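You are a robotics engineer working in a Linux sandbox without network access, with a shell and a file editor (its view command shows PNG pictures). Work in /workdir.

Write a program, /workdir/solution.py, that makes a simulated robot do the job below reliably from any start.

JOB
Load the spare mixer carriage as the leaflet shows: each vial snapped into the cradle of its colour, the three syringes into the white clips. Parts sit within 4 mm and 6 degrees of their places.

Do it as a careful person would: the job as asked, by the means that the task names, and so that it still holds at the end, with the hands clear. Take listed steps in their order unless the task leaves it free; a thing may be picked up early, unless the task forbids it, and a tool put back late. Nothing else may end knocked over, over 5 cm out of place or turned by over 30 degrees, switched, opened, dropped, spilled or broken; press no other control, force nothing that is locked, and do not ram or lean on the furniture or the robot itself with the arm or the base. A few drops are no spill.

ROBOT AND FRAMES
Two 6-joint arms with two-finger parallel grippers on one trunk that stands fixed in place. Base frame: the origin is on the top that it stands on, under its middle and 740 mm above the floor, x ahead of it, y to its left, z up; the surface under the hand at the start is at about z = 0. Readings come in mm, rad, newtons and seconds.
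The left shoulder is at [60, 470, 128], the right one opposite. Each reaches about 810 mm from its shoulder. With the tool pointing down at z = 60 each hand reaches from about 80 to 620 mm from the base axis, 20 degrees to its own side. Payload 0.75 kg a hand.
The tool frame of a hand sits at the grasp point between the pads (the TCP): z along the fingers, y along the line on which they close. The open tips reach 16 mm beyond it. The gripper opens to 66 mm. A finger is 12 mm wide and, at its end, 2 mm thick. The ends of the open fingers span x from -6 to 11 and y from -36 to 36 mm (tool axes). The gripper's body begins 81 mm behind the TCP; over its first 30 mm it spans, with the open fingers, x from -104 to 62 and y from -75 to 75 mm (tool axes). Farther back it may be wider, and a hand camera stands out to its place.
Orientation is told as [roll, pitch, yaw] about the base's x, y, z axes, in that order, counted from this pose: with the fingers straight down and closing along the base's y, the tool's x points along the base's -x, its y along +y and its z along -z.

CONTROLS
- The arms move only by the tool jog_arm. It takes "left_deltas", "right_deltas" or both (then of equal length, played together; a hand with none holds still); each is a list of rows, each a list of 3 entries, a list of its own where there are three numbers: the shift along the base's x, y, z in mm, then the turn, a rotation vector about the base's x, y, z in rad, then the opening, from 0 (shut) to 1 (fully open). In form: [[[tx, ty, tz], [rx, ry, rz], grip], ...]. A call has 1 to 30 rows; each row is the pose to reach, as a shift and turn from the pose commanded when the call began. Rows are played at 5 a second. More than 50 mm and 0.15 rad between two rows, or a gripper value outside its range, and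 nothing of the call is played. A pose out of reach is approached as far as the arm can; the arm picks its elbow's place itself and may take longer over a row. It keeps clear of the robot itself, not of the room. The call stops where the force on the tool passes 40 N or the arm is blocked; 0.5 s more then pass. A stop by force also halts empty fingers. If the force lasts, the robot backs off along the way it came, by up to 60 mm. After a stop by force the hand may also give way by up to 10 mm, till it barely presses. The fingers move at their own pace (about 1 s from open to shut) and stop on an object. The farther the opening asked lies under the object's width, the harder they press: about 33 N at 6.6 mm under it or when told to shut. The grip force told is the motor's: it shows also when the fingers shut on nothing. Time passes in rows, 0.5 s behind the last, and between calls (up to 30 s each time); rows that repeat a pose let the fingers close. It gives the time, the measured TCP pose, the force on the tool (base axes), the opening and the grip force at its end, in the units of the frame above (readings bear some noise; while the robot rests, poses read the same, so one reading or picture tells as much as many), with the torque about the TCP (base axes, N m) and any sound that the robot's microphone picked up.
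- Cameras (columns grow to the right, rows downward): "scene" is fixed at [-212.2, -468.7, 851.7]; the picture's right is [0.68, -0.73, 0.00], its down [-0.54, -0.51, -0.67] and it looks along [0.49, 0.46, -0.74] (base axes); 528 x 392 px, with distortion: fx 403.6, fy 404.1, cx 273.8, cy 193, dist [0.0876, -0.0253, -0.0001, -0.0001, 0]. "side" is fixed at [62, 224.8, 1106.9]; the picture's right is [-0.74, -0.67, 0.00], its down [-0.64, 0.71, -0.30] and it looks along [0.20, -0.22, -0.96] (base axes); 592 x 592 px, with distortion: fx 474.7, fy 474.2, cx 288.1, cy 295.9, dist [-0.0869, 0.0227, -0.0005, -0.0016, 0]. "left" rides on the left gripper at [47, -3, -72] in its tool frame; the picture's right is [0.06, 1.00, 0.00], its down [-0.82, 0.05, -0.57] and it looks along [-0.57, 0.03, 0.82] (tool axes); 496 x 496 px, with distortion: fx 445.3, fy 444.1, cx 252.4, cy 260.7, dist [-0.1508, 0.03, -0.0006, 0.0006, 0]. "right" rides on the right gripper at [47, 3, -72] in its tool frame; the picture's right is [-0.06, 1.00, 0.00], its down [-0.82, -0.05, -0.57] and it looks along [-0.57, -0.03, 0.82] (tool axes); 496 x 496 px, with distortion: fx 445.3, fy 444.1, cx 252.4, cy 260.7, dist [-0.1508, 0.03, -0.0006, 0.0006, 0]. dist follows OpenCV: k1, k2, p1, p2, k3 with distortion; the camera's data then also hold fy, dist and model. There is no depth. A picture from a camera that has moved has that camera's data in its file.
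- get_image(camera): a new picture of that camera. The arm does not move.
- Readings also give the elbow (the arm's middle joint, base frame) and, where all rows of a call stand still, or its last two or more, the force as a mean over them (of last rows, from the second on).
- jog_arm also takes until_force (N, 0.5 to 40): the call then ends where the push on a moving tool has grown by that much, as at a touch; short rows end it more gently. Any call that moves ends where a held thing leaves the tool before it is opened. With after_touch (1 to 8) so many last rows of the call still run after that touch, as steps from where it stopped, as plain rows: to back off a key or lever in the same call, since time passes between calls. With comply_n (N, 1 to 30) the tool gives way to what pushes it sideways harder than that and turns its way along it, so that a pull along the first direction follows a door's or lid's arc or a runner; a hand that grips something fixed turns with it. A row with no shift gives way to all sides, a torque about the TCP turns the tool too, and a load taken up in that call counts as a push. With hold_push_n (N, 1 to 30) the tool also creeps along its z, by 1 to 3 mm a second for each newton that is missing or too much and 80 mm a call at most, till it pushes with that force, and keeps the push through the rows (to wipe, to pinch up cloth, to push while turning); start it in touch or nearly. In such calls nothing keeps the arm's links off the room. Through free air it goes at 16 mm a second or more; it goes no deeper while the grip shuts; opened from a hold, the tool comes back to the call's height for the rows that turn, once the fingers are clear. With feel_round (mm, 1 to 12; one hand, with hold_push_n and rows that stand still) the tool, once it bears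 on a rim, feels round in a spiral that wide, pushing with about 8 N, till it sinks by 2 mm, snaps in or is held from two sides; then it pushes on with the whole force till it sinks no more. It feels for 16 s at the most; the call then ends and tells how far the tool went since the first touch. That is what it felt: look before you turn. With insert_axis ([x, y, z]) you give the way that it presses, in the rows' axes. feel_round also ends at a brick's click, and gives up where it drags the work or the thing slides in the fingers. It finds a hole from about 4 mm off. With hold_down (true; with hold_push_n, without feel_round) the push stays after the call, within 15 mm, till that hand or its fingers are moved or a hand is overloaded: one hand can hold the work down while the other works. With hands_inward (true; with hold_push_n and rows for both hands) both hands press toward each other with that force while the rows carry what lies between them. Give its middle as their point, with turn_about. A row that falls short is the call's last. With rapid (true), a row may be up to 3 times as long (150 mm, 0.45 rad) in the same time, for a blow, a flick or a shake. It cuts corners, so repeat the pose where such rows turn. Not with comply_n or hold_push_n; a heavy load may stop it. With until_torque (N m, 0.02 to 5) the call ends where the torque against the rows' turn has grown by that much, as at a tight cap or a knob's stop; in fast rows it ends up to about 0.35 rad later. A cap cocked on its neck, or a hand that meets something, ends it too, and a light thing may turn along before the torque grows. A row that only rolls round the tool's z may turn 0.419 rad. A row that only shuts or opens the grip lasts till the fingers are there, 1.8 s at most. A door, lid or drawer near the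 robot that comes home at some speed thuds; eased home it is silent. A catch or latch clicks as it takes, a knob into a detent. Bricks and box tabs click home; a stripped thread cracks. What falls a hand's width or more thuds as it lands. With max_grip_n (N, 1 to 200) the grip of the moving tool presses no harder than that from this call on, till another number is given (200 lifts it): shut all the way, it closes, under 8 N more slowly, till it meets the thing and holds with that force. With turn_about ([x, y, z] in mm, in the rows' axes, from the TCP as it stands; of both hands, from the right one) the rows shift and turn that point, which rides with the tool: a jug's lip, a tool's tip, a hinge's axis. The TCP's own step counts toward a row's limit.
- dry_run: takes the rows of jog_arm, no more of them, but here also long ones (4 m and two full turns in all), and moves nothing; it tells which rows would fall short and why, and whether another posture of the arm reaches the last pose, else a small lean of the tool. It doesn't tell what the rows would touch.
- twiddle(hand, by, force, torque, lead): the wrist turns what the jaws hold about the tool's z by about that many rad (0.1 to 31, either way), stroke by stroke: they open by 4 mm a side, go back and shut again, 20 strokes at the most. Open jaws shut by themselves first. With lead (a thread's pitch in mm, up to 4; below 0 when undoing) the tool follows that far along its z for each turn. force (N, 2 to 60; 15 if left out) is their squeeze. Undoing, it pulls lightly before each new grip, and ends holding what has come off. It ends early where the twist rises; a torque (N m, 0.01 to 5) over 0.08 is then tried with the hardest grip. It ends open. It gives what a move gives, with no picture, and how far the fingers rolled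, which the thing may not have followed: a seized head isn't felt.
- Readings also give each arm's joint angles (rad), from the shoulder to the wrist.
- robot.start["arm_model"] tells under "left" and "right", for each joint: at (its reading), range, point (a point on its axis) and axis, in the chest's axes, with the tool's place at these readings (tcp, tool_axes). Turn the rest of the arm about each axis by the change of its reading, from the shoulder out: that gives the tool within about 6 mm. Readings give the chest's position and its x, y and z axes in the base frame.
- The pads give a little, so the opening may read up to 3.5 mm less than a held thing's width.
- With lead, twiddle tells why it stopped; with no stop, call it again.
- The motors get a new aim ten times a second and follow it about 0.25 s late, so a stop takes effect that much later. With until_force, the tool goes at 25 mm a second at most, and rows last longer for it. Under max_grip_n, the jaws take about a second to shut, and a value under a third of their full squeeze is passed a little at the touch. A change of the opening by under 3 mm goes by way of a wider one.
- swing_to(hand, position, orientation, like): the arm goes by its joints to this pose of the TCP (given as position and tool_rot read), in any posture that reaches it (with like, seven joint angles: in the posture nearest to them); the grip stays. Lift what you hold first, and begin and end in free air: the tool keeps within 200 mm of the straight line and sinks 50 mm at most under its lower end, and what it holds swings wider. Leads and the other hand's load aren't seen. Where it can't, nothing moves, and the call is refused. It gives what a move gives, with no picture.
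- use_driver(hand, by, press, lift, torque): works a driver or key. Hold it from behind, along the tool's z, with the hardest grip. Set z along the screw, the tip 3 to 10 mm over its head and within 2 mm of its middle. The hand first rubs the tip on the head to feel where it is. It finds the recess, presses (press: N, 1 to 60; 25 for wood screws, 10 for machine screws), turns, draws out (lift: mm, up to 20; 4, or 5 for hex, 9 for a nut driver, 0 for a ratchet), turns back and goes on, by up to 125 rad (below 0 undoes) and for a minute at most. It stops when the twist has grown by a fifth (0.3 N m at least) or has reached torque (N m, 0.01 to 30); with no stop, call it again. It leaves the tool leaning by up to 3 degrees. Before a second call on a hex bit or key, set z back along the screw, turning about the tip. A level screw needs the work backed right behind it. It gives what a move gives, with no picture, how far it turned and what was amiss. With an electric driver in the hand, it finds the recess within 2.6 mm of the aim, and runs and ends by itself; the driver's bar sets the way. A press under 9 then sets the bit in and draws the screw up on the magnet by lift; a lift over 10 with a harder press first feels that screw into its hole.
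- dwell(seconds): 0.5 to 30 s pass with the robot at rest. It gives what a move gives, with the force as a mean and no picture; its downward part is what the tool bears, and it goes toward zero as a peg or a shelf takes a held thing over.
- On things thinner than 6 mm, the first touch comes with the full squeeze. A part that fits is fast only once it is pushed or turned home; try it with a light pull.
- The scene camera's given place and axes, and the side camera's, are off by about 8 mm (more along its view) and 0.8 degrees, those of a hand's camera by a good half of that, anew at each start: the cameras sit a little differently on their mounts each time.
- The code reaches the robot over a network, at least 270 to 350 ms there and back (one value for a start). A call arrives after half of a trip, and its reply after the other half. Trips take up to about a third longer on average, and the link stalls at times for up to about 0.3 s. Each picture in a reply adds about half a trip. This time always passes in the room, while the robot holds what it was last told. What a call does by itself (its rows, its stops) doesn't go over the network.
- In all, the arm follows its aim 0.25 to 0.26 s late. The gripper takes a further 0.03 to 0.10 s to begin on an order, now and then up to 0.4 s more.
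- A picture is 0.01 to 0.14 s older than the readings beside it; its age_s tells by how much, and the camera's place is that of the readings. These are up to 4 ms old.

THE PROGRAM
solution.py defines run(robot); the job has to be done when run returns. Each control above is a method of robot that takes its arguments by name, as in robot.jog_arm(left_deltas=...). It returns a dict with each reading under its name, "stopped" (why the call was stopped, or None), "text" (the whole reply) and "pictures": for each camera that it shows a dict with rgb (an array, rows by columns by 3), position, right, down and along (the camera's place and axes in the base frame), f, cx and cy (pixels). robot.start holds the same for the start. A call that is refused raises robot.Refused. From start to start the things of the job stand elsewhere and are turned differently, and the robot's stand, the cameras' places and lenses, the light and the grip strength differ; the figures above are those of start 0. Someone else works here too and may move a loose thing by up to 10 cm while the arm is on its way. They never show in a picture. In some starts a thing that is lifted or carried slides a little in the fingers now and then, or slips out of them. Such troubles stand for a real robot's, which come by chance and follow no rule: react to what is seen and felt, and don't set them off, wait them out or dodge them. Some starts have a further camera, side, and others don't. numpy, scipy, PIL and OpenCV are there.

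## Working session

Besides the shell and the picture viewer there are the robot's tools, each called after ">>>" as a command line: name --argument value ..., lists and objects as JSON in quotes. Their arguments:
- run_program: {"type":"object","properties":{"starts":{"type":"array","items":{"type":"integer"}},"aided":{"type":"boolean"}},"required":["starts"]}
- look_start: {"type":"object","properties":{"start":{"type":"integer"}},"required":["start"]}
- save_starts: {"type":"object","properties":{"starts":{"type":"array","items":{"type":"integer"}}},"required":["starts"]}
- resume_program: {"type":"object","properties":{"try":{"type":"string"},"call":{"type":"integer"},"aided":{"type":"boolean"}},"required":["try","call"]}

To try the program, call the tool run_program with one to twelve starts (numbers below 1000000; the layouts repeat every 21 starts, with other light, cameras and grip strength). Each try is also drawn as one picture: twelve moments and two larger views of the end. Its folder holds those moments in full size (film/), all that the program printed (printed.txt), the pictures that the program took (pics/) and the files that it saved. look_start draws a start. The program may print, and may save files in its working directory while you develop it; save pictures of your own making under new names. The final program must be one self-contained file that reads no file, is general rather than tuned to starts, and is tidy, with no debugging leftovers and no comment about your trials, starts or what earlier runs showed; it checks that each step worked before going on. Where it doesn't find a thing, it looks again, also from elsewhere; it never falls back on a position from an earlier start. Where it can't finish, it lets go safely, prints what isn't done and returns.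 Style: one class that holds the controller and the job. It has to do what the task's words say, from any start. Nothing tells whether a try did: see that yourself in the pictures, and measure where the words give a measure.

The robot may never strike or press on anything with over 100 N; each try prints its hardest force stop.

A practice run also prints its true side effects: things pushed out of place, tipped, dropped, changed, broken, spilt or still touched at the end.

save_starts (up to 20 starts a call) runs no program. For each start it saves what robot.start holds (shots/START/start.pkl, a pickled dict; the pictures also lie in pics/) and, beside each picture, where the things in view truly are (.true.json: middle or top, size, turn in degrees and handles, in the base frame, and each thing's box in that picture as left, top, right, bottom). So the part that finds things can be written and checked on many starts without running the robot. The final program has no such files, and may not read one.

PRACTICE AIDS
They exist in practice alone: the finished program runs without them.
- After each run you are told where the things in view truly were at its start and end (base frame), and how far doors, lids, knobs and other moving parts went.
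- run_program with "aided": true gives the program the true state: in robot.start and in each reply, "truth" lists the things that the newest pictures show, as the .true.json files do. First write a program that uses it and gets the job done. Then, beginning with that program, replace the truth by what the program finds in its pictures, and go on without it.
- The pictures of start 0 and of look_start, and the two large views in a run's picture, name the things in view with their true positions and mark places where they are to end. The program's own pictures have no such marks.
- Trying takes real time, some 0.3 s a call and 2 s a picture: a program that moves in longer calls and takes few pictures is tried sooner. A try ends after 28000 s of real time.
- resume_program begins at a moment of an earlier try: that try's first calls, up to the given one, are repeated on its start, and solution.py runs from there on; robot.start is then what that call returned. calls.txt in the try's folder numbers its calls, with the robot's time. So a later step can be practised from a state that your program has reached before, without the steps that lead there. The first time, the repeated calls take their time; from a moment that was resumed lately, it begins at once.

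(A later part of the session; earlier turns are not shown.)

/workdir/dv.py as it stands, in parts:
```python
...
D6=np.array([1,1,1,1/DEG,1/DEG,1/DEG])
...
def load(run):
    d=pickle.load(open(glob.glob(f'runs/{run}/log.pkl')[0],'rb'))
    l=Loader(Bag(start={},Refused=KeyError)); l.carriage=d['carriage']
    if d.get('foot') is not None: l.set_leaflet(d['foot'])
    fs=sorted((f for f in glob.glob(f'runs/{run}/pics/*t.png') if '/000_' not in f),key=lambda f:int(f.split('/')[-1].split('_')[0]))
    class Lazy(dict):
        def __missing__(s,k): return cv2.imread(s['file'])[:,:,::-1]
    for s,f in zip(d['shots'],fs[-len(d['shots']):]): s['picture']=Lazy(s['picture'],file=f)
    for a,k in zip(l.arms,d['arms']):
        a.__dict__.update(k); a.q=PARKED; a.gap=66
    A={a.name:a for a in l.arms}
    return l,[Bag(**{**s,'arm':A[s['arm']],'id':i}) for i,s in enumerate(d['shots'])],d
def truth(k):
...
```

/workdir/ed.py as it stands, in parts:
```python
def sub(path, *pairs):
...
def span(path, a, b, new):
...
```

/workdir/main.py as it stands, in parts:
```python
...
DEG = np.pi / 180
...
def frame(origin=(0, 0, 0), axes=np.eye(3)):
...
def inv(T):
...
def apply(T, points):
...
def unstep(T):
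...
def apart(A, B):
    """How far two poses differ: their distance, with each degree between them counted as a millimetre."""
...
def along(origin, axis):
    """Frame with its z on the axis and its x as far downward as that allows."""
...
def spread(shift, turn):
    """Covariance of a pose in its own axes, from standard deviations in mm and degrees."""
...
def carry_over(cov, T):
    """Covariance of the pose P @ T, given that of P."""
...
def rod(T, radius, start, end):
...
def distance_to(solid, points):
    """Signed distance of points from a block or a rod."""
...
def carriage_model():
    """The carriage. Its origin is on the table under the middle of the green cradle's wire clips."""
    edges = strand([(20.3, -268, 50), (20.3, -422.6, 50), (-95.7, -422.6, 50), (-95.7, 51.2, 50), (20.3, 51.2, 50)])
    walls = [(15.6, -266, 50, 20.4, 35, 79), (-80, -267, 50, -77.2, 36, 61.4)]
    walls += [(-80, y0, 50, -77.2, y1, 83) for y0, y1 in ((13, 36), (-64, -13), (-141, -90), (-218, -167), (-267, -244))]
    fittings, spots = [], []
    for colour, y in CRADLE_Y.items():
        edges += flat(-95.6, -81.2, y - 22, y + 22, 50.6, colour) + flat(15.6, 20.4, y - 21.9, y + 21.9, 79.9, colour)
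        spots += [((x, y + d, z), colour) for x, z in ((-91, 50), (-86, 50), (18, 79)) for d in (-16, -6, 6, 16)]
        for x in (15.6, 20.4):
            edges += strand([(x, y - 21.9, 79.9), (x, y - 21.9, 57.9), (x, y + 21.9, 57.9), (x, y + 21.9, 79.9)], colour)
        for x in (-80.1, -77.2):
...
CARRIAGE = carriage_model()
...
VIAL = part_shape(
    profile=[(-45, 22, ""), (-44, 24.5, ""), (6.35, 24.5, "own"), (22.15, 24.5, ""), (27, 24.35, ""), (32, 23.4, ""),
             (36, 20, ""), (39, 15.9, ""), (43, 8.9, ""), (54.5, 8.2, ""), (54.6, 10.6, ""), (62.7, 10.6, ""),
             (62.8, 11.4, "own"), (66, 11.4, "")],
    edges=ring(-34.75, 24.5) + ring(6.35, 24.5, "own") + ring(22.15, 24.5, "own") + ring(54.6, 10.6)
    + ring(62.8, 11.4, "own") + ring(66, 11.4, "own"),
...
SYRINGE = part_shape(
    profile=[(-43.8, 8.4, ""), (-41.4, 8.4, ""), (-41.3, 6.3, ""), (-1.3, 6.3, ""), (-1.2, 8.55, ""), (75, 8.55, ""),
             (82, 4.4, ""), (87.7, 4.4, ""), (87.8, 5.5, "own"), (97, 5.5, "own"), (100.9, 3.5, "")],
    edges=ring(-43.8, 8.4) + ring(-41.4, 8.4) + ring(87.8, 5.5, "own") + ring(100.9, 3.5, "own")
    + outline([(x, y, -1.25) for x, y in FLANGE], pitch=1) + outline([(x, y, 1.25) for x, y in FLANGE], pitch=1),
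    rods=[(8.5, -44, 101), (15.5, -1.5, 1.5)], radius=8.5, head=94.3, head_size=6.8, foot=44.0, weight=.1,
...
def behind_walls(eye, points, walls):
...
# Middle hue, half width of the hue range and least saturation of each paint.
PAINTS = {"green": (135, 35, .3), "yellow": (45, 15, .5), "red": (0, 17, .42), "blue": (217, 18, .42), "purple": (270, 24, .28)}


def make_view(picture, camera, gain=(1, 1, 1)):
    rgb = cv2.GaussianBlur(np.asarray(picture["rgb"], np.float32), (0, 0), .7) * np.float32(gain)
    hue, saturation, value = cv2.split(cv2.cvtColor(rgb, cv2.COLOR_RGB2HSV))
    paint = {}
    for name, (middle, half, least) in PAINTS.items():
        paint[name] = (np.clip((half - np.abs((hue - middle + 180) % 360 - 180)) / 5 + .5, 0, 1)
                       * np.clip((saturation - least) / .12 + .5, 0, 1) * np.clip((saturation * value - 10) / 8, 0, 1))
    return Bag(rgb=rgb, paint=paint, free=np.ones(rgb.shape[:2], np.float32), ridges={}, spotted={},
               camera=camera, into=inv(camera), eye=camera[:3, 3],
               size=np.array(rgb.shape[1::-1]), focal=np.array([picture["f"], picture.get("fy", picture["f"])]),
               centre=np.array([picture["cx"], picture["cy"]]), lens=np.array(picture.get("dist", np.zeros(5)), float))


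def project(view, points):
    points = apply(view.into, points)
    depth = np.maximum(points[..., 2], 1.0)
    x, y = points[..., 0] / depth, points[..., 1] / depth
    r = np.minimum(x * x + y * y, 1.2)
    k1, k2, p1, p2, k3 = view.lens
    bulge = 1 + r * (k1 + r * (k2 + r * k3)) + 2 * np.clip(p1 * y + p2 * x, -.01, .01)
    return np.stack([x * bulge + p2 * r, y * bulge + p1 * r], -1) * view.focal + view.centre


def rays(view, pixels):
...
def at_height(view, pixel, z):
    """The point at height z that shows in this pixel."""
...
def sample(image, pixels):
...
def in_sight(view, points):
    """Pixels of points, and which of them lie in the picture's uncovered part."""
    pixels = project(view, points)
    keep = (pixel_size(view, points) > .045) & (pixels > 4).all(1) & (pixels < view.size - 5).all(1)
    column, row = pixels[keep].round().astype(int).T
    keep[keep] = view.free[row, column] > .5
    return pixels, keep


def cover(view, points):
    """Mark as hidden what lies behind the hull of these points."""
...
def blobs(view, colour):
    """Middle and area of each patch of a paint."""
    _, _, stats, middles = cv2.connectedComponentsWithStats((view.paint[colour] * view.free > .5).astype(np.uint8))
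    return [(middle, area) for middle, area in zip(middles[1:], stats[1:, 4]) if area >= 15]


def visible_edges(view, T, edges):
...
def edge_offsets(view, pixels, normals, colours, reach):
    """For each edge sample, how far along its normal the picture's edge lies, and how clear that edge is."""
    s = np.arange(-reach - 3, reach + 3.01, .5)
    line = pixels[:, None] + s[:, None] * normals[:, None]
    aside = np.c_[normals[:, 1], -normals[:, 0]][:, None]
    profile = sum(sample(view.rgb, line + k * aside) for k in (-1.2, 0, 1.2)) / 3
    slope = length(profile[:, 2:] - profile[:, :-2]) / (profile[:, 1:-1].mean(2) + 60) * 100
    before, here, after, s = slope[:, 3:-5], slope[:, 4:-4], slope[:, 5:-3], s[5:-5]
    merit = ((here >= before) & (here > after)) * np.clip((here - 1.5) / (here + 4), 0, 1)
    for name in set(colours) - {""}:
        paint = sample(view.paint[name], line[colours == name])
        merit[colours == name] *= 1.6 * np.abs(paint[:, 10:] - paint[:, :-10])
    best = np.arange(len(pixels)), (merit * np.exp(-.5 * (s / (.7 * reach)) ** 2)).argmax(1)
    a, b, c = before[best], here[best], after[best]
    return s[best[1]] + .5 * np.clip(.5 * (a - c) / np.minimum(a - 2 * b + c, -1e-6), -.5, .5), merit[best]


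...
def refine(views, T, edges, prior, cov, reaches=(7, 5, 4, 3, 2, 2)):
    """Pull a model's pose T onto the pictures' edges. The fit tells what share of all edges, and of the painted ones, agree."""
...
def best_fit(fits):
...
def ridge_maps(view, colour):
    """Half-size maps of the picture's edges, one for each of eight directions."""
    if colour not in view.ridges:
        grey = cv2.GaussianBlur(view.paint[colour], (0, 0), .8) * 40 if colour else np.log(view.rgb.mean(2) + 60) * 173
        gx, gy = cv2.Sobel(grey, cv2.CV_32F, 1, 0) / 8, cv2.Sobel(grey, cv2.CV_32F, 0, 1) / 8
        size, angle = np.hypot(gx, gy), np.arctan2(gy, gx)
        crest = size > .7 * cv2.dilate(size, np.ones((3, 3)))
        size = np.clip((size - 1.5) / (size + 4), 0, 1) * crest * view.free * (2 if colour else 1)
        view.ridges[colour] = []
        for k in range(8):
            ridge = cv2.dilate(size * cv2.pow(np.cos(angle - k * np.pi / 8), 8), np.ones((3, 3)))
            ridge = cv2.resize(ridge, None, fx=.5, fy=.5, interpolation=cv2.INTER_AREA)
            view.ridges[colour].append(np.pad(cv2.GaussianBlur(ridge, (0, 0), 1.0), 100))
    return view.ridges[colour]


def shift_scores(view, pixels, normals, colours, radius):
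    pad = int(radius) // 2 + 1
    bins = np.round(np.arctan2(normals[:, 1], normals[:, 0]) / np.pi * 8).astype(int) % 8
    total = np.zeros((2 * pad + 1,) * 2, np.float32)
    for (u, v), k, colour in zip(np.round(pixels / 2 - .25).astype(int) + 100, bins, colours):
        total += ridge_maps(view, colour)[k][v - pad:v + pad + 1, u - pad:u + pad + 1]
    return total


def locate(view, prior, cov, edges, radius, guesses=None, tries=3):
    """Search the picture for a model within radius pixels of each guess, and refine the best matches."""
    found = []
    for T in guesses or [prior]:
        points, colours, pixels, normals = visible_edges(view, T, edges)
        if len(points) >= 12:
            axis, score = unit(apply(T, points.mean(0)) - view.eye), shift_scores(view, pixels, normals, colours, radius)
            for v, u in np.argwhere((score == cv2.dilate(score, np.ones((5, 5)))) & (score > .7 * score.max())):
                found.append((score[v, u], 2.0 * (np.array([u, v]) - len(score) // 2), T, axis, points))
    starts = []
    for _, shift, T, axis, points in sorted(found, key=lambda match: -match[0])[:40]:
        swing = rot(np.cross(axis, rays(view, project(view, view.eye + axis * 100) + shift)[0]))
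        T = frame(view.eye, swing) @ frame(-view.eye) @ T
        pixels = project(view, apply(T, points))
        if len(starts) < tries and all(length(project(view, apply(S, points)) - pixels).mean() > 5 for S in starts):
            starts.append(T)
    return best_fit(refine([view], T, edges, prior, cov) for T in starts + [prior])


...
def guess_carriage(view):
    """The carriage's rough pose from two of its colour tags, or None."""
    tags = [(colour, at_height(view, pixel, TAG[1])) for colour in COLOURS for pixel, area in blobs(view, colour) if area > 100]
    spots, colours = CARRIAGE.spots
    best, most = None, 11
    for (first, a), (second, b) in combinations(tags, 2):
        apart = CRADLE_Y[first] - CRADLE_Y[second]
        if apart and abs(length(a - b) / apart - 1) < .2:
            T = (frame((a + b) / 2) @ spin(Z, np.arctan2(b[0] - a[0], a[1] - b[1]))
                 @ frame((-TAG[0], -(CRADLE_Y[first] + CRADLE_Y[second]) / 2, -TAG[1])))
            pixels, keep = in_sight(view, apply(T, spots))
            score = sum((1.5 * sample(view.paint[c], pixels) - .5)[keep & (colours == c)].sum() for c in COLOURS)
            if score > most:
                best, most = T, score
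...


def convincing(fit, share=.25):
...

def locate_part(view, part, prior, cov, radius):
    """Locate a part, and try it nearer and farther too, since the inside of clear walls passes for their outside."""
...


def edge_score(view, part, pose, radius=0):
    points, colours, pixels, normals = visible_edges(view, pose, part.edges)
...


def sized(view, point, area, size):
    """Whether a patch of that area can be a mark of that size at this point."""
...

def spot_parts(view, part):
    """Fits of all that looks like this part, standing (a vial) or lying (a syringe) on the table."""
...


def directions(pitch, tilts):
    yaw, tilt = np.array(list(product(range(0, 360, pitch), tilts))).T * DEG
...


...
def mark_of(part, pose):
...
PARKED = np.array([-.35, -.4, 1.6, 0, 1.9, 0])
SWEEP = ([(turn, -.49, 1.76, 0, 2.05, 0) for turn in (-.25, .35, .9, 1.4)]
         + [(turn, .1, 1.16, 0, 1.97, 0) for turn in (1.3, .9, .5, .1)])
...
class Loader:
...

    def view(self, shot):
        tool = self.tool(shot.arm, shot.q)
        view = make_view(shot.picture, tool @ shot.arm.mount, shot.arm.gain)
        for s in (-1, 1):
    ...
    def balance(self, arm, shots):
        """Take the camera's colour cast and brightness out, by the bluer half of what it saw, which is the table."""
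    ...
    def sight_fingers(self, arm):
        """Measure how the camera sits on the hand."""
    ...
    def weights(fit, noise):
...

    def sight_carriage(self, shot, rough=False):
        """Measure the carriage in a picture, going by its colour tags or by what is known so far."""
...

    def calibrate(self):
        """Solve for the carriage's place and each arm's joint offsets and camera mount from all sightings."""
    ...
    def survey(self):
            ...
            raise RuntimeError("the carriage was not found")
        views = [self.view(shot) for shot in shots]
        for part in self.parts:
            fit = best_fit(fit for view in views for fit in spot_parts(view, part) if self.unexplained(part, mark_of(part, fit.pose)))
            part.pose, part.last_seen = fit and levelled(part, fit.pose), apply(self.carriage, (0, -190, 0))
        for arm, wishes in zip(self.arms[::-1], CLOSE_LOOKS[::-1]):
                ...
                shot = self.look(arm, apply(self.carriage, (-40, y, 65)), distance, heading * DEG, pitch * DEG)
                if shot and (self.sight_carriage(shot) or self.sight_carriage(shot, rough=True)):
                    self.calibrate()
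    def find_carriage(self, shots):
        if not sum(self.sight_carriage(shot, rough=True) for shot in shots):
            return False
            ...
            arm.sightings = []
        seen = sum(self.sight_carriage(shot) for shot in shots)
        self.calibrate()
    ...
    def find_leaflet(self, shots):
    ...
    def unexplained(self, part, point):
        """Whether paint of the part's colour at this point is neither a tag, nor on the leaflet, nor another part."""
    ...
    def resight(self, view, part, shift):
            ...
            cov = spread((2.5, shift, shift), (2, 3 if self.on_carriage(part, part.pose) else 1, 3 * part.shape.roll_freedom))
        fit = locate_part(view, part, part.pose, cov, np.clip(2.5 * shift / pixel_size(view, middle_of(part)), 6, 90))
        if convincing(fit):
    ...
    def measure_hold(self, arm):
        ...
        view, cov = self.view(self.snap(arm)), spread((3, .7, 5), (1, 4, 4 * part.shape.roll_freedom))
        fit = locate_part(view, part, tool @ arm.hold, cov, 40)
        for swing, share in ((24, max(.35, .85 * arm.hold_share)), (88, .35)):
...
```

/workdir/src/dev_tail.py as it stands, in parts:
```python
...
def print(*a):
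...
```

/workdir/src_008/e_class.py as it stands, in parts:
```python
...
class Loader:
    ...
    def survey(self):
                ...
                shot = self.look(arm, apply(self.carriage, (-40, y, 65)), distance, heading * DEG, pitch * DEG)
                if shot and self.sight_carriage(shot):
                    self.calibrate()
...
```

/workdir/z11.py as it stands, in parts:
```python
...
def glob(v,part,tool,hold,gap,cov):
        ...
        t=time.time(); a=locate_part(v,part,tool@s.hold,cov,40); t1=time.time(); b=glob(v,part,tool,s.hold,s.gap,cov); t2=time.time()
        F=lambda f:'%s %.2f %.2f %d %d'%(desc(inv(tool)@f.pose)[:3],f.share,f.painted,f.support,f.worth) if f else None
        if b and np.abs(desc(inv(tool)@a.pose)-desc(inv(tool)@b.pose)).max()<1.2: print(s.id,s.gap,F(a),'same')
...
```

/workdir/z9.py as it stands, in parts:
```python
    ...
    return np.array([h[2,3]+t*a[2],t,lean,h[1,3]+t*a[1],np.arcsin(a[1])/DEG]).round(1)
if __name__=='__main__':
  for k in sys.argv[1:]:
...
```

View /workdir/v/a.png

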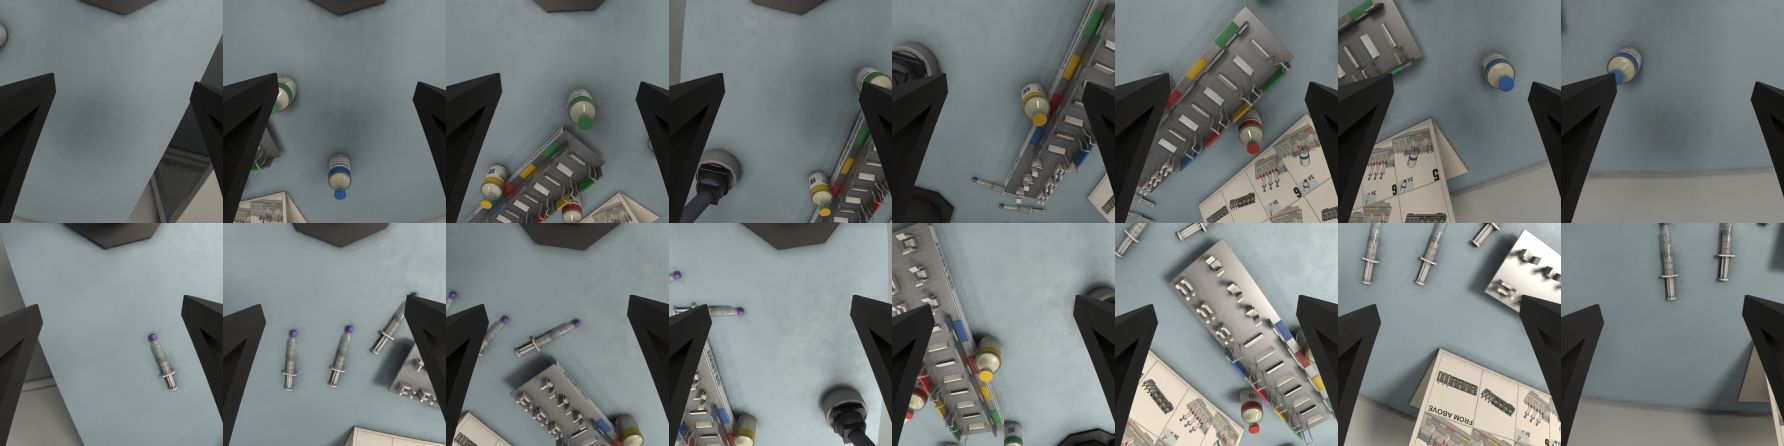

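```bash
cd /workdir && cat > zs.py <<'E'
# replay the sweep calibration of a run from its pictures
from dv import *
import sys
def replay(run):
    fs=sorted((f for f in glob.glob(f'runs/{run}/pics/*t.png') if '/000_' not in f),key=lambda f:int(f.split('/')[-1].split('_')[0]))[:20]
    pics=[dict(json.load(open(f[:-3]+'json')),rgb=cv2.imread(f)[:,:,::-1]) for f in fs]
    l=Loader(Bag(start={},Refused=KeyError))
    gaps=[float(x.split()[-1]) for x in open(f'runs/{run}/log.txt') if x.startswith('  shot')]
    for i in range(4):
        a=l.arms[i//2]; a.q=PARKED; a.gap=gaps[i]; l.snap=lambda arm: Bag(picture=pics[i]); l.sight_fingers(a)
    shots=[Bag(arm=l.arms[i//8],q=np.array(SWEEP[i%8]),gap=66,picture=pics[4+i],id=i+4) for i in range(16)]
    for a in l.arms: l.balance(a,[s for s in shots if s.arm is a])
    return l,shots
if __name__=='__main__':
  for run in sys.argv[1:]:
    l,shots=replay(run); print(run,[len(a.finger_fits) for a in l.arms])
    for s in shots:
        v=l.view(s); g=guess_carriage(v)
        if g is not None:
            f=locate(v,g,spread(8,3),carriage_edges,30)
            print(s.id,(unstep(g)*D6).round(),(unstep(f.pose)*D6).round(1),'%.2f %.2f %d'%(f.share,f.painted,f.support))
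E
python3 zs.py 013_start12 013_start14 013_start8 013_start18
```

```text
013_start12 [2, 2]
6 [373. 188.   0.   0.   0.  -0.] [367.4 188.4   4.7   0.3  -0.3  -0.4] 0.55 0.56 748
7 [372. 188.   0.   0.   0.   1.] [369.6 186.7   5.3   0.4  -0.2  -0.3] 0.57 0.57 441
8 [372. 191.   0.   0.   0.   0.] [369.7 191.4   4.1   0.6  -0.3   0.2] 0.62 0.69 870
9 [369. 190.   0.   0.   0.   0.] [368.7 188.8   3.1   0.5   0.   -0.3] 0.62 0.68 1083
14 [430. 213.   0.   0.   0.  -6.] [429.2 197.   -6.3  -2.2   0.8  -6.6] 0.27 0.26 253
15 [419. 192.   0.   0.   0.  -7.] [402.3 188.6  27.    3.   -1.6  -4.6] 0.57 0.66 316
16 [391. 204.   0.   0.   0.  -5.] [394.4 200.8   6.6   0.1  -3.1  -5.5] 0.26 0.27 413
17 [406. 203.  -0.   0.   0.  -6.] [400.8 205.8  10.1   1.5  -0.7  -4.7] 0.25 0.25 470
013_start14 [2, 2]
6 [418. 230.   0.   0.   0.   6.] [414.2 230.2   2.3  -3.    0.9   4.9] 0.62 0.71 761
7 [395. 239.   0.   0.   0.   7.] [398.2 239.4  -5.6  -2.3   1.7   4.7] 0.47 0.82 193
8 [383. 236.  -0.   0.   0.   7.] [386.2 233.9 -14.9  -2.1   2.2   5.1] 0.57 0.81 521
9 [401. 221.   0.   0.   0.   5.] [399.2 219.8  -1.6  -1.7   1.9   5. ] 0.46 0.55 899
10 [422. 214.   0.   0.   0.   5.] [421.6 213.5   4.1  -3.3   0.6   4.9] 0.67 0.75 431
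16 [411. 257.   0.   0.   0.  -2.] [405.3 260.9  11.1   3.4  -0.2   0.1] 0.52 0.69 762
17 [420. 257.   0.   0.   0.  -1.] [417.7 250.8  10.1  -0.2   0.2  -1.2] 0.32 0.34 628
013_start8 [2, 2]
7 [237. 167.   0.   0.   0.  -0.] [231.5 174.    1.8  -1.4   3.8  -0.7] 0.51 0.55 714
8 [242. 169.   0.   0.   0.  -1.] [238.9 171.3  -3.   -1.7   3.6  -0.6] 0.60 0.67 1118
15 [270. 172.   0.   0.   0.   2.] [276.8 182.7 -11.5  -1.   -2.8   1.5] 0.55 0.60 692
16 [272. 168.   0.   0.   0.   2.] [276.4 167.4  -7.8  -3.   -2.9   1.6] 0.37 0.41 697
013_start18 [2, 2]
5 [277. 317.   0.   0.   0.   2.] [277.4 316.1  -4.7   4.7  -0.2   1.4] 0.65 0.74 347
6 [293. 305.   0.   0.   0.   1.] [293.5 305.6   7.8   3.7  -2.4   1.5] 0.64 0.72 1254
7 [303. 287.   0.   0.   0.   1.] [301.  293.5  17.9   1.3  -3.6   1.3] 0.61 0.72 743
8 [292. 292.   0.   0.   0.   1.] [292.2 294.2  14.4   2.   -3.    1.7] 0.65 0.78 825
9 [284. 297.   0.   0.   0.   2.] [287.8 299.8  12.4   2.7  -3.    1.4] 0.71 0.84 732
16 [235. 275.   0.   0.   0.   2.] [231.3 280.8 -12.8  -0.7   4.1   1.7] 0.56 0.63 1146
```

```bash
cd /workdir && python3 - <<'E'
from ed import *
span('c_vision.py','def make_view','def project','''def make_view(picture, camera, gain=(1, 1, 1), carriage=None):
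    rgb = cv2.GaussianBlur(np.asarray(picture["rgb"], np.float32), (0, 0), .7) * np.float32(gain)
    return Bag(rgb=rgb, free=np.ones(rgb.shape[:2], np.uint8), paints={}, ridges={},
               into=inv(camera), eye=camera[:3, 3], carriage=carriage,
               size=np.array(rgb.shape[1::-1]), focal=np.array([picture["f"], picture.get("fy", picture["f"])]),
               centre=np.array([picture["cx"], picture["cy"]]), lens=np.array(picture.get("dist", np.zeros(5)), float))


def paint_map(view, colour):
    """For each pixel, from 0 to 1, how far it has this colour. Pale is whatever lacks the table's blue tinge."""
    if colour == "pale":
        return np.float32(cv2.blur(view.rgb[..., 0] - .96 * view.rgb[..., 2], (3, 3)) > 0)
    if colour not in view.paints:
        hue, saturation, value = cv2.split(cv2.cvtColor(view.rgb, cv2.COLOR_RGB2HSV))
        middle, half, least = PAINTS[colour]
        view.paints[colour] = (np.clip((half - np.abs((hue - middle + 180) % 360 - 180)) / 5 + .5, 0, 1)
                               * np.clip((saturation - least) / .12 + .5, 0, 1) * np.clip((saturation * value - 10) / 8, 0, 1))
    return view.paints[colour]


''')
sub('c_vision.py',
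('''    """Pixels of points, and which of them lie in the picture's uncovered part."""''','''    """Pixels of points, and which of them show: in the picture's uncovered part, and not behind the carriage."""'''),
('''    keep[keep] = view.free[row, column] > .5
''','''    keep[keep] = view.free[row, column]
    if view.carriage is not None:
        into = inv(view.carriage)
        keep &= ~behind_walls(apply(into, view.eye), apply(into, points), CARRIAGE.walls[:2])
'''),
('(view.paint[colour] * view.free','(paint_map(view, colour) * view.free'),
('sample(view.paint[name]','sample(paint_map(view, name)'),
('GaussianBlur(view.paint[colour]','GaussianBlur(paint_map(view, colour)'),
('(0, 0), 1.0), 100))','(0, 0), 1.0), RIDGE_BORDER))'),
('.astype(int) + 100, bins','.astype(int) + RIDGE_BORDER, bins'),
('''"purple": (270, 24, .28)}
''','''"purple": (270, 24, .28)}
RIDGE_BORDER = 48
'''),
('''    """Search the picture for a model within radius pixels of each guess, and refine the best matches."""''',
'''    """Search the picture for a model within radius pixels of each guess, and refine the best matches."""'''),
)
open('src/c_vision.py','a').write('''def locate_closely(view, prior, cov, edges, radius):
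    """Locate a model, and try it nearer and farther too, since a first match often has the wrong size."""
    fit = locate(view, prior, cov, edges, radius)
    points = visible_edges(view, fit.pose, edges)[0] if fit else []
    if len(points):
        sight = apply(fit.pose, points.mean(0)) - view.eye
        starts = [frame(sight * k) @ fit.pose for k in (-.1, -.06, -.03, 0, .03, .07)]
        fit = best_fit([fit] + [refine([view], T, edges, prior, cov, (12, 9, 7, 5, 4, 3, 2)) for T in starts])
    return fit


''')
sub('b_models.py',('walls = [(15.6, -266, 50','walls = [(-95.7, -422.6, 20, 20.3, 51.2, 49.5), (15.6, -266, 50'))
span('d_find.py','def locate_part','def edge_score','')
span('d_find.py','def spot_parts','def directions','''def pale_streaks(view):
    """Middle and direction of each pale patch on the table that is as long and narrow as a syringe's plunger."""
    streaks = []
    for contour in cv2.findContours(np.uint8(paint_map(view, "pale")) * view.free, cv2.RETR_LIST, cv2.CHAIN_APPROX_NONE)[0]:
        ways = rays(view, contour)
        if len(contour) > 40 and ways[:, 2].max() < -.5:
            points = view.eye + ways * (SYRINGE.radius - view.eye[2]) / ways[:, 2:]
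            sizes, axes = np.linalg.eigh(np.cov(points.T))
            if 3 < sizes[1] ** .5 < 12 and 12 < sizes[2] ** .5 < 50:
                streaks.append((points.mean(0), axes[:, 2]))
    return streaks


def spot_parts(view, part):
    """Fits of all that looks like this part, standing (a vial) or lying (a syringe) on the table."""
    shape = part.shape
    heads = [(at_height(view, pixel, shape.foot + shape.head if shape is VIAL else shape.radius), area)
             for pixel, area in blobs(view, part.colour)]
    heads = [head for head, area in heads if sized(view, head, area, shape.head_size)]
    if shape is VIAL:
        fits = [locate(view, frame(head - (0, 0, shape.head)), spread((8, 8, 1), .3), part.edges, 6) for head in heads]
        return [fit for fit in fits if convincing(fit, .3)]
    groups = [[along(head - shape.head * axis, axis) for axis in directions(3, [0])] for head in heads]
    groups += [[along(middle - z * sense * axis, sense * axis) for sense in (-1, 1) for z in range(-30, 45, 2)]
               for middle, axis in pale_streaks(view)]
    groups = [sorted(guesses, key=lambda T: edge_score(view, part, T))[-3:] for guesses in groups]
    fits = [best_fit(locate(view, T, spread((1, 6, 6), (3, .3, .3)), part.edges, 4) for T in guesses) for guesses in groups]
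    return [fit for fit in fits if convincing(fit, .3)]


''')
sub('d_find.py',('sample(view.paint[c], pixels)','sample(paint_map(view, c), pixels)'),
('''    streaks = []
    for contour in cv2.findContours(np.uint8(paint_map(view, "pale")) * view.free, cv2''','''    streaks, bare = [], Bag(**{**vars(view), "free": view.free.copy()})
    cover(bare, apply(view.carriage, np.r_[CARRIAGE.edges[0], CARRIAGE.edges[0] * (1.04, 1, .4)]))
    for contour in cv2.findContours(np.uint8(paint_map(view, "pale")) * bare.free, cv2'''))
sub('f_job.py',('locate_part(view, part, part.pose, cov, ','locate_closely(view, part.pose, cov, part.edges, '),('locate_part(view, part, tool @ arm.hold, cov, ','locate_closely(view, tool @ arm.hold, cov, part.edges, '))
sub('e_class.py',('''    def view(self, shot):
''','''    def view(self, shot, calibrated=True):
'''),('shot.arm.mount, shot.arm.gain)','shot.arm.mount, shot.arm.gain, self.carriage if calibrated else None)'))
span('e_class.py','    def sight_carriage','    def calibrate','''    def sight_carriage(self, shot):
        """Measure the carriage in a picture, going by its colour tags and by what is known so far."""
        view, arm, tool = self.view(shot, calibrated=False), shot.arm, self.tool(shot.arm, shot.q)
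        fit = best_fit(locate_closely(view, pose, carry_over(spread(20, 4), inv(tool) @ pose), carriage_edges, 30)
                       for pose in (guess_carriage(view), self.carriage) if pose is not None)
        if not fit or fit.share < .35 or fit.support < 80:
            return False
        arm.sightings.append((shot.q, view.into @ fit.pose, self.weights(fit, carry_over(spread(.4, .12), inv(tool) @ fit.pose))))
        return True

''')
sub('e_class.py',('if shot and (self.sight_carriage(shot) or self.sight_carriage(shot, rough=True)):','if shot and self.sight_carriage(shot):'),('self.sight_carriage(shot, rough=True) for','self.sight_carriage(shot) for'),
('''        views = [self.view(shot) for shot in shots]
        for part in self.parts:
            fit = best_fit(fit for view in views for fit in spot_parts(view, part) if self.unexplained(part, mark_of(part, fit.pose)))
''','''        spotted = [{part.colour: spot_parts(view, part) for part in self.parts[:5]} for view in map(self.view, shots)]
        for part in self.parts:
            fit = best_fit(fit for fits in spotted for fit in fits[part.colour] if self.vacant(part, fit.pose))
'''))
open('src/e_class.py','a').write('''
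    def vacant(self, part, pose):
        """Whether the part can be at this pose without being something else that is known."""
        middle = apply(pose, (0, 0, (part.shape.head - part.shape.foot) / 2))
        return self.unexplained(part, mark_of(part, pose)) and all(
            distance_to(rod(other.pose, *other.shape.rods[0]), middle) > 0
            for other in self.parts if other is not part and other.pose is not None)

''')
E
./mk.sh; cat > z12.py <<'E'
from zs import *
import main,time,resource
lc=main.locate_closely; last=[]
bf=main.best_fit
def bf2(f):
    r=bf(f); last[:]=[r]; return r
main.best_fit=bf2
for run in sys.argv[1:]:
    l,shots=replay(run); out=[]; sc=l.sight_carriage; t=time.time()
    def s2(s):
        r=sc(s)
        if last[0]: out.append('%d:%d/%d%s'%(s.id,100*last[0].share,last[0].support,'' if r else '!'))
        return r
    l.sight_carriage=s2; l.find_carriage(shots); l.find_leaflet(shots); t1=time.time()
    print(run,*out); print('   ',(unstep(l.carriage)*D6).round(1)[[0,1,5]],*[(a.offsets/DEG).round(1) for a in l.arms])
    car,TR=truth(int(run.split('start')[1])); G=l.carriage@inv(car); T=[G@P for c,P in TR if c=='purple']; good=[[],[],[]]; bad=[]
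    for s in shots:
        for f in spot_parts(l.view(s),l.parts[4]):
            e=[apart(f.pose,P) for P in T]; x='%d:%d/%d'%(s.id,100*f.share,f.support)
            if min(e)<10: good[np.argmin(e)].append(x)
            elif l.unexplained(l.parts[4],mark_of(l.parts[4],f.pose)): bad.append(x+'(%d)'%min(e))
    print('    syr',*[','.join(g) for g in good],'BAD',*bad,'t %.0f %.0f'%(t1-t,time.time()-t1),resource.getrusage(0).ru_maxrss//1024)
E
(python3 z12.py 013_start{12,14,8} >a.txt & python3 z12.py 013_start{18,13,15} > b.txt; wait); cat a.txt b.txt
```

```text
013_start12 6:54/748 7:56/441 8:61/870 9:62/1082 14:57/471 15:59/322 16:61/962 17:58/1087 5:46/20! 6:54/748 7:57/570 8:61/926 9:66/1063 10:70/280 13:60/141 14:57/473 15:60/361 16:61/995 17:59/1106 18:60/157
    [362.  180.   -0.7] [ 0.5 -0.5  1.   0.  -1.   0.1] [-0.7  0.7 -0.3 -0.7  3.6 -4.8]
    syr 8:48/107,13:55/178,14:57/234,14:57/234,15:57/101,17:64/87,18:70/103 8:48/192,8:48/192,9:51/104,13:54/222,13:54/223,14:50/64,15:68/53,17:59/143,18:58/166,19:63/177 12:54/225,12:54/225,13:54/224,13:54/223,14:70/61,18:54/172,19:57/182 BAD t 29 11 301
013_start14 6:62/763 7:47/194 8:57/522 9:63/1242 10:66/430 16:53/787 17:53/1029 5:57/347 6:62/763 7:66/148 8:62/527 9:63/1247 10:67/471 11:81/14! 13:55/81 14:53/324 15:62/185 16:55/769 17:53/1077 18:59/93
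    [408.  234.7   0. ] [ 1.2 -0.6  1.3 -2.9  0.7 -4.5] [ 0.7  0.2 -0.4 -1.3  2.7 -0.5]
    syr 8:45/159,8:46/163,9:40/95,13:50/209,13:50/209,14:49/204,14:49/205,17:59/171,18:63/164,19:56/67 9:50/133,13:53/153,17:48/148,18:54/176 8:38/149,9:62/83,13:43/177,13:43/178,17:54/69,18:52/213,18:52/213,19:53/209,19:53/209 BAD 5:34/48(140) 14:55/34(43) 14:52/126(10) 16:30/40(499) t 32 10 301
013_start8 7:50/716 8:59/1120 15:54/694 16:59/1164 6:50/534 7:50/715 8:59/1121 9:66/397 10:37/15! 13:64/34! 14:52/748 15:56/675 16:61/1162 17:64/489 18:69/64!
    [264.2 187.9   0.3] [ 0.9 -0.7  1.5 -4.  -0.3  0.3] [-0.1 -0.4  0.6  3.1 -1.4  2.3]
    syr 8:35/117,14:53/207,14:53/207,15:57/229,15:57/229 12:57/218,12:57/218,13:59/224,13:59/224,14:57/213,14:57/214 8:31/112,12:58/85,13:52/218,13:52/218,14:81/40,17:59/146,18:64/154,19:62/138 BAD 13:44/64(177) 15:59/22(94) t 21 12 309
013_start18 5:65/348 6:64/1254 7:61/744 8:64/825 9:70/732 16:56/1145 4:71/60! 5:65/364 6:64/1248 7:61/763 8:65/822 9:71/736 10:61/108 14:52/289 15:51/533 16:56/1145 17:61/205
    [268.9 277.3  -0.1] [-0.8 -0.4  0.5  4.7 -1.5 -1. ] [ 0.9 -0.6  0.9 -2.8 -1.6  1.6]
    syr 6:42/63,8:44/160,14:51/209,14:51/210,15:51/111,15:52/111,16:57/175,17:61/161,18:61/148 8:45/183,8:45/183,13:53/128,14:53/216,14:53/216,15:54/143,15:42/118,17:67/120,18:69/99 8:41/168,8:41/168,13:52/214,13:52/213,14:56/194,14:56/194,15:49/110,15:49/110,18:67/104 BAD 6:32/67(28) 9:38/103(15) 9:48/97(12) 9:49/100(11) t 29 13 293
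013_start13 6:52/979 7:54/710 8:57/875 9:61/680 14:49/579 15:52/555 16:55/1135 5:34/19! 6:52/986 7:54/771 8:57/873 9:63/688 10:78/222 14:50/589 15:53/579 16:55/1141 17:55/414 18:68/54!
    [321.6 232.8  -0.5] [ 1.3 -1.1  1.9 -2.3 -4.2  2.3] [ 1.1  1.1 -0.5 -3.  -1.1  1.1]
    syr 8:38/139,8:39/144,12:62/48,13:60/167,14:54/193,14:54/193,15:58/236,15:58/236 8:45/75,14:52/213,14:52/213,15:52/209,15:53/210,17:60/59 8:35/144,8:35/143,9:32/101,13:45/185,13:45/185,14:42/176,14:42/176,17:48/183,17:48/184,18:53/194,18:55/199,19:59/172 BAD 7:55/34(26) t 31 11 295
013_start15 6:61/527 7:48/318 8:54/794 9:61/1143 14:56/703 15:66/347 16:57/565 17:57/1205 5:47/38! 6:61/526 7:72/292 8:61/786 9:61/1189 10:62/122 13:58/226 14:56/703 15:67/326 16:57/533 17:58/1191 18:59/319 19:70/60!
    [413.1 135.4   0.1] [ 0.2 -0.7  1.2 -1.5 -0.3  0.5] [-0.   0.3  0.2  0.1  0.   0.4]
    syr 8:47/132,8:48/133,12:51/128,12:51/128,13:54/219,13:54/219,14:52/215,14:52/215,15:51/139,15:51/140,17:60/49,18:75/66 8:45/131,9:42/131,13:50/206,13:50/207,17:55/110,17:55/110,18:54/222,18:54/222,19:42/87 12:49/180,12:49/181,13:48/195,13:48/196,18:55/90,18:55/89,19:55/223,19:55/224 BAD 14:73/22(138) t 29 11 305
```

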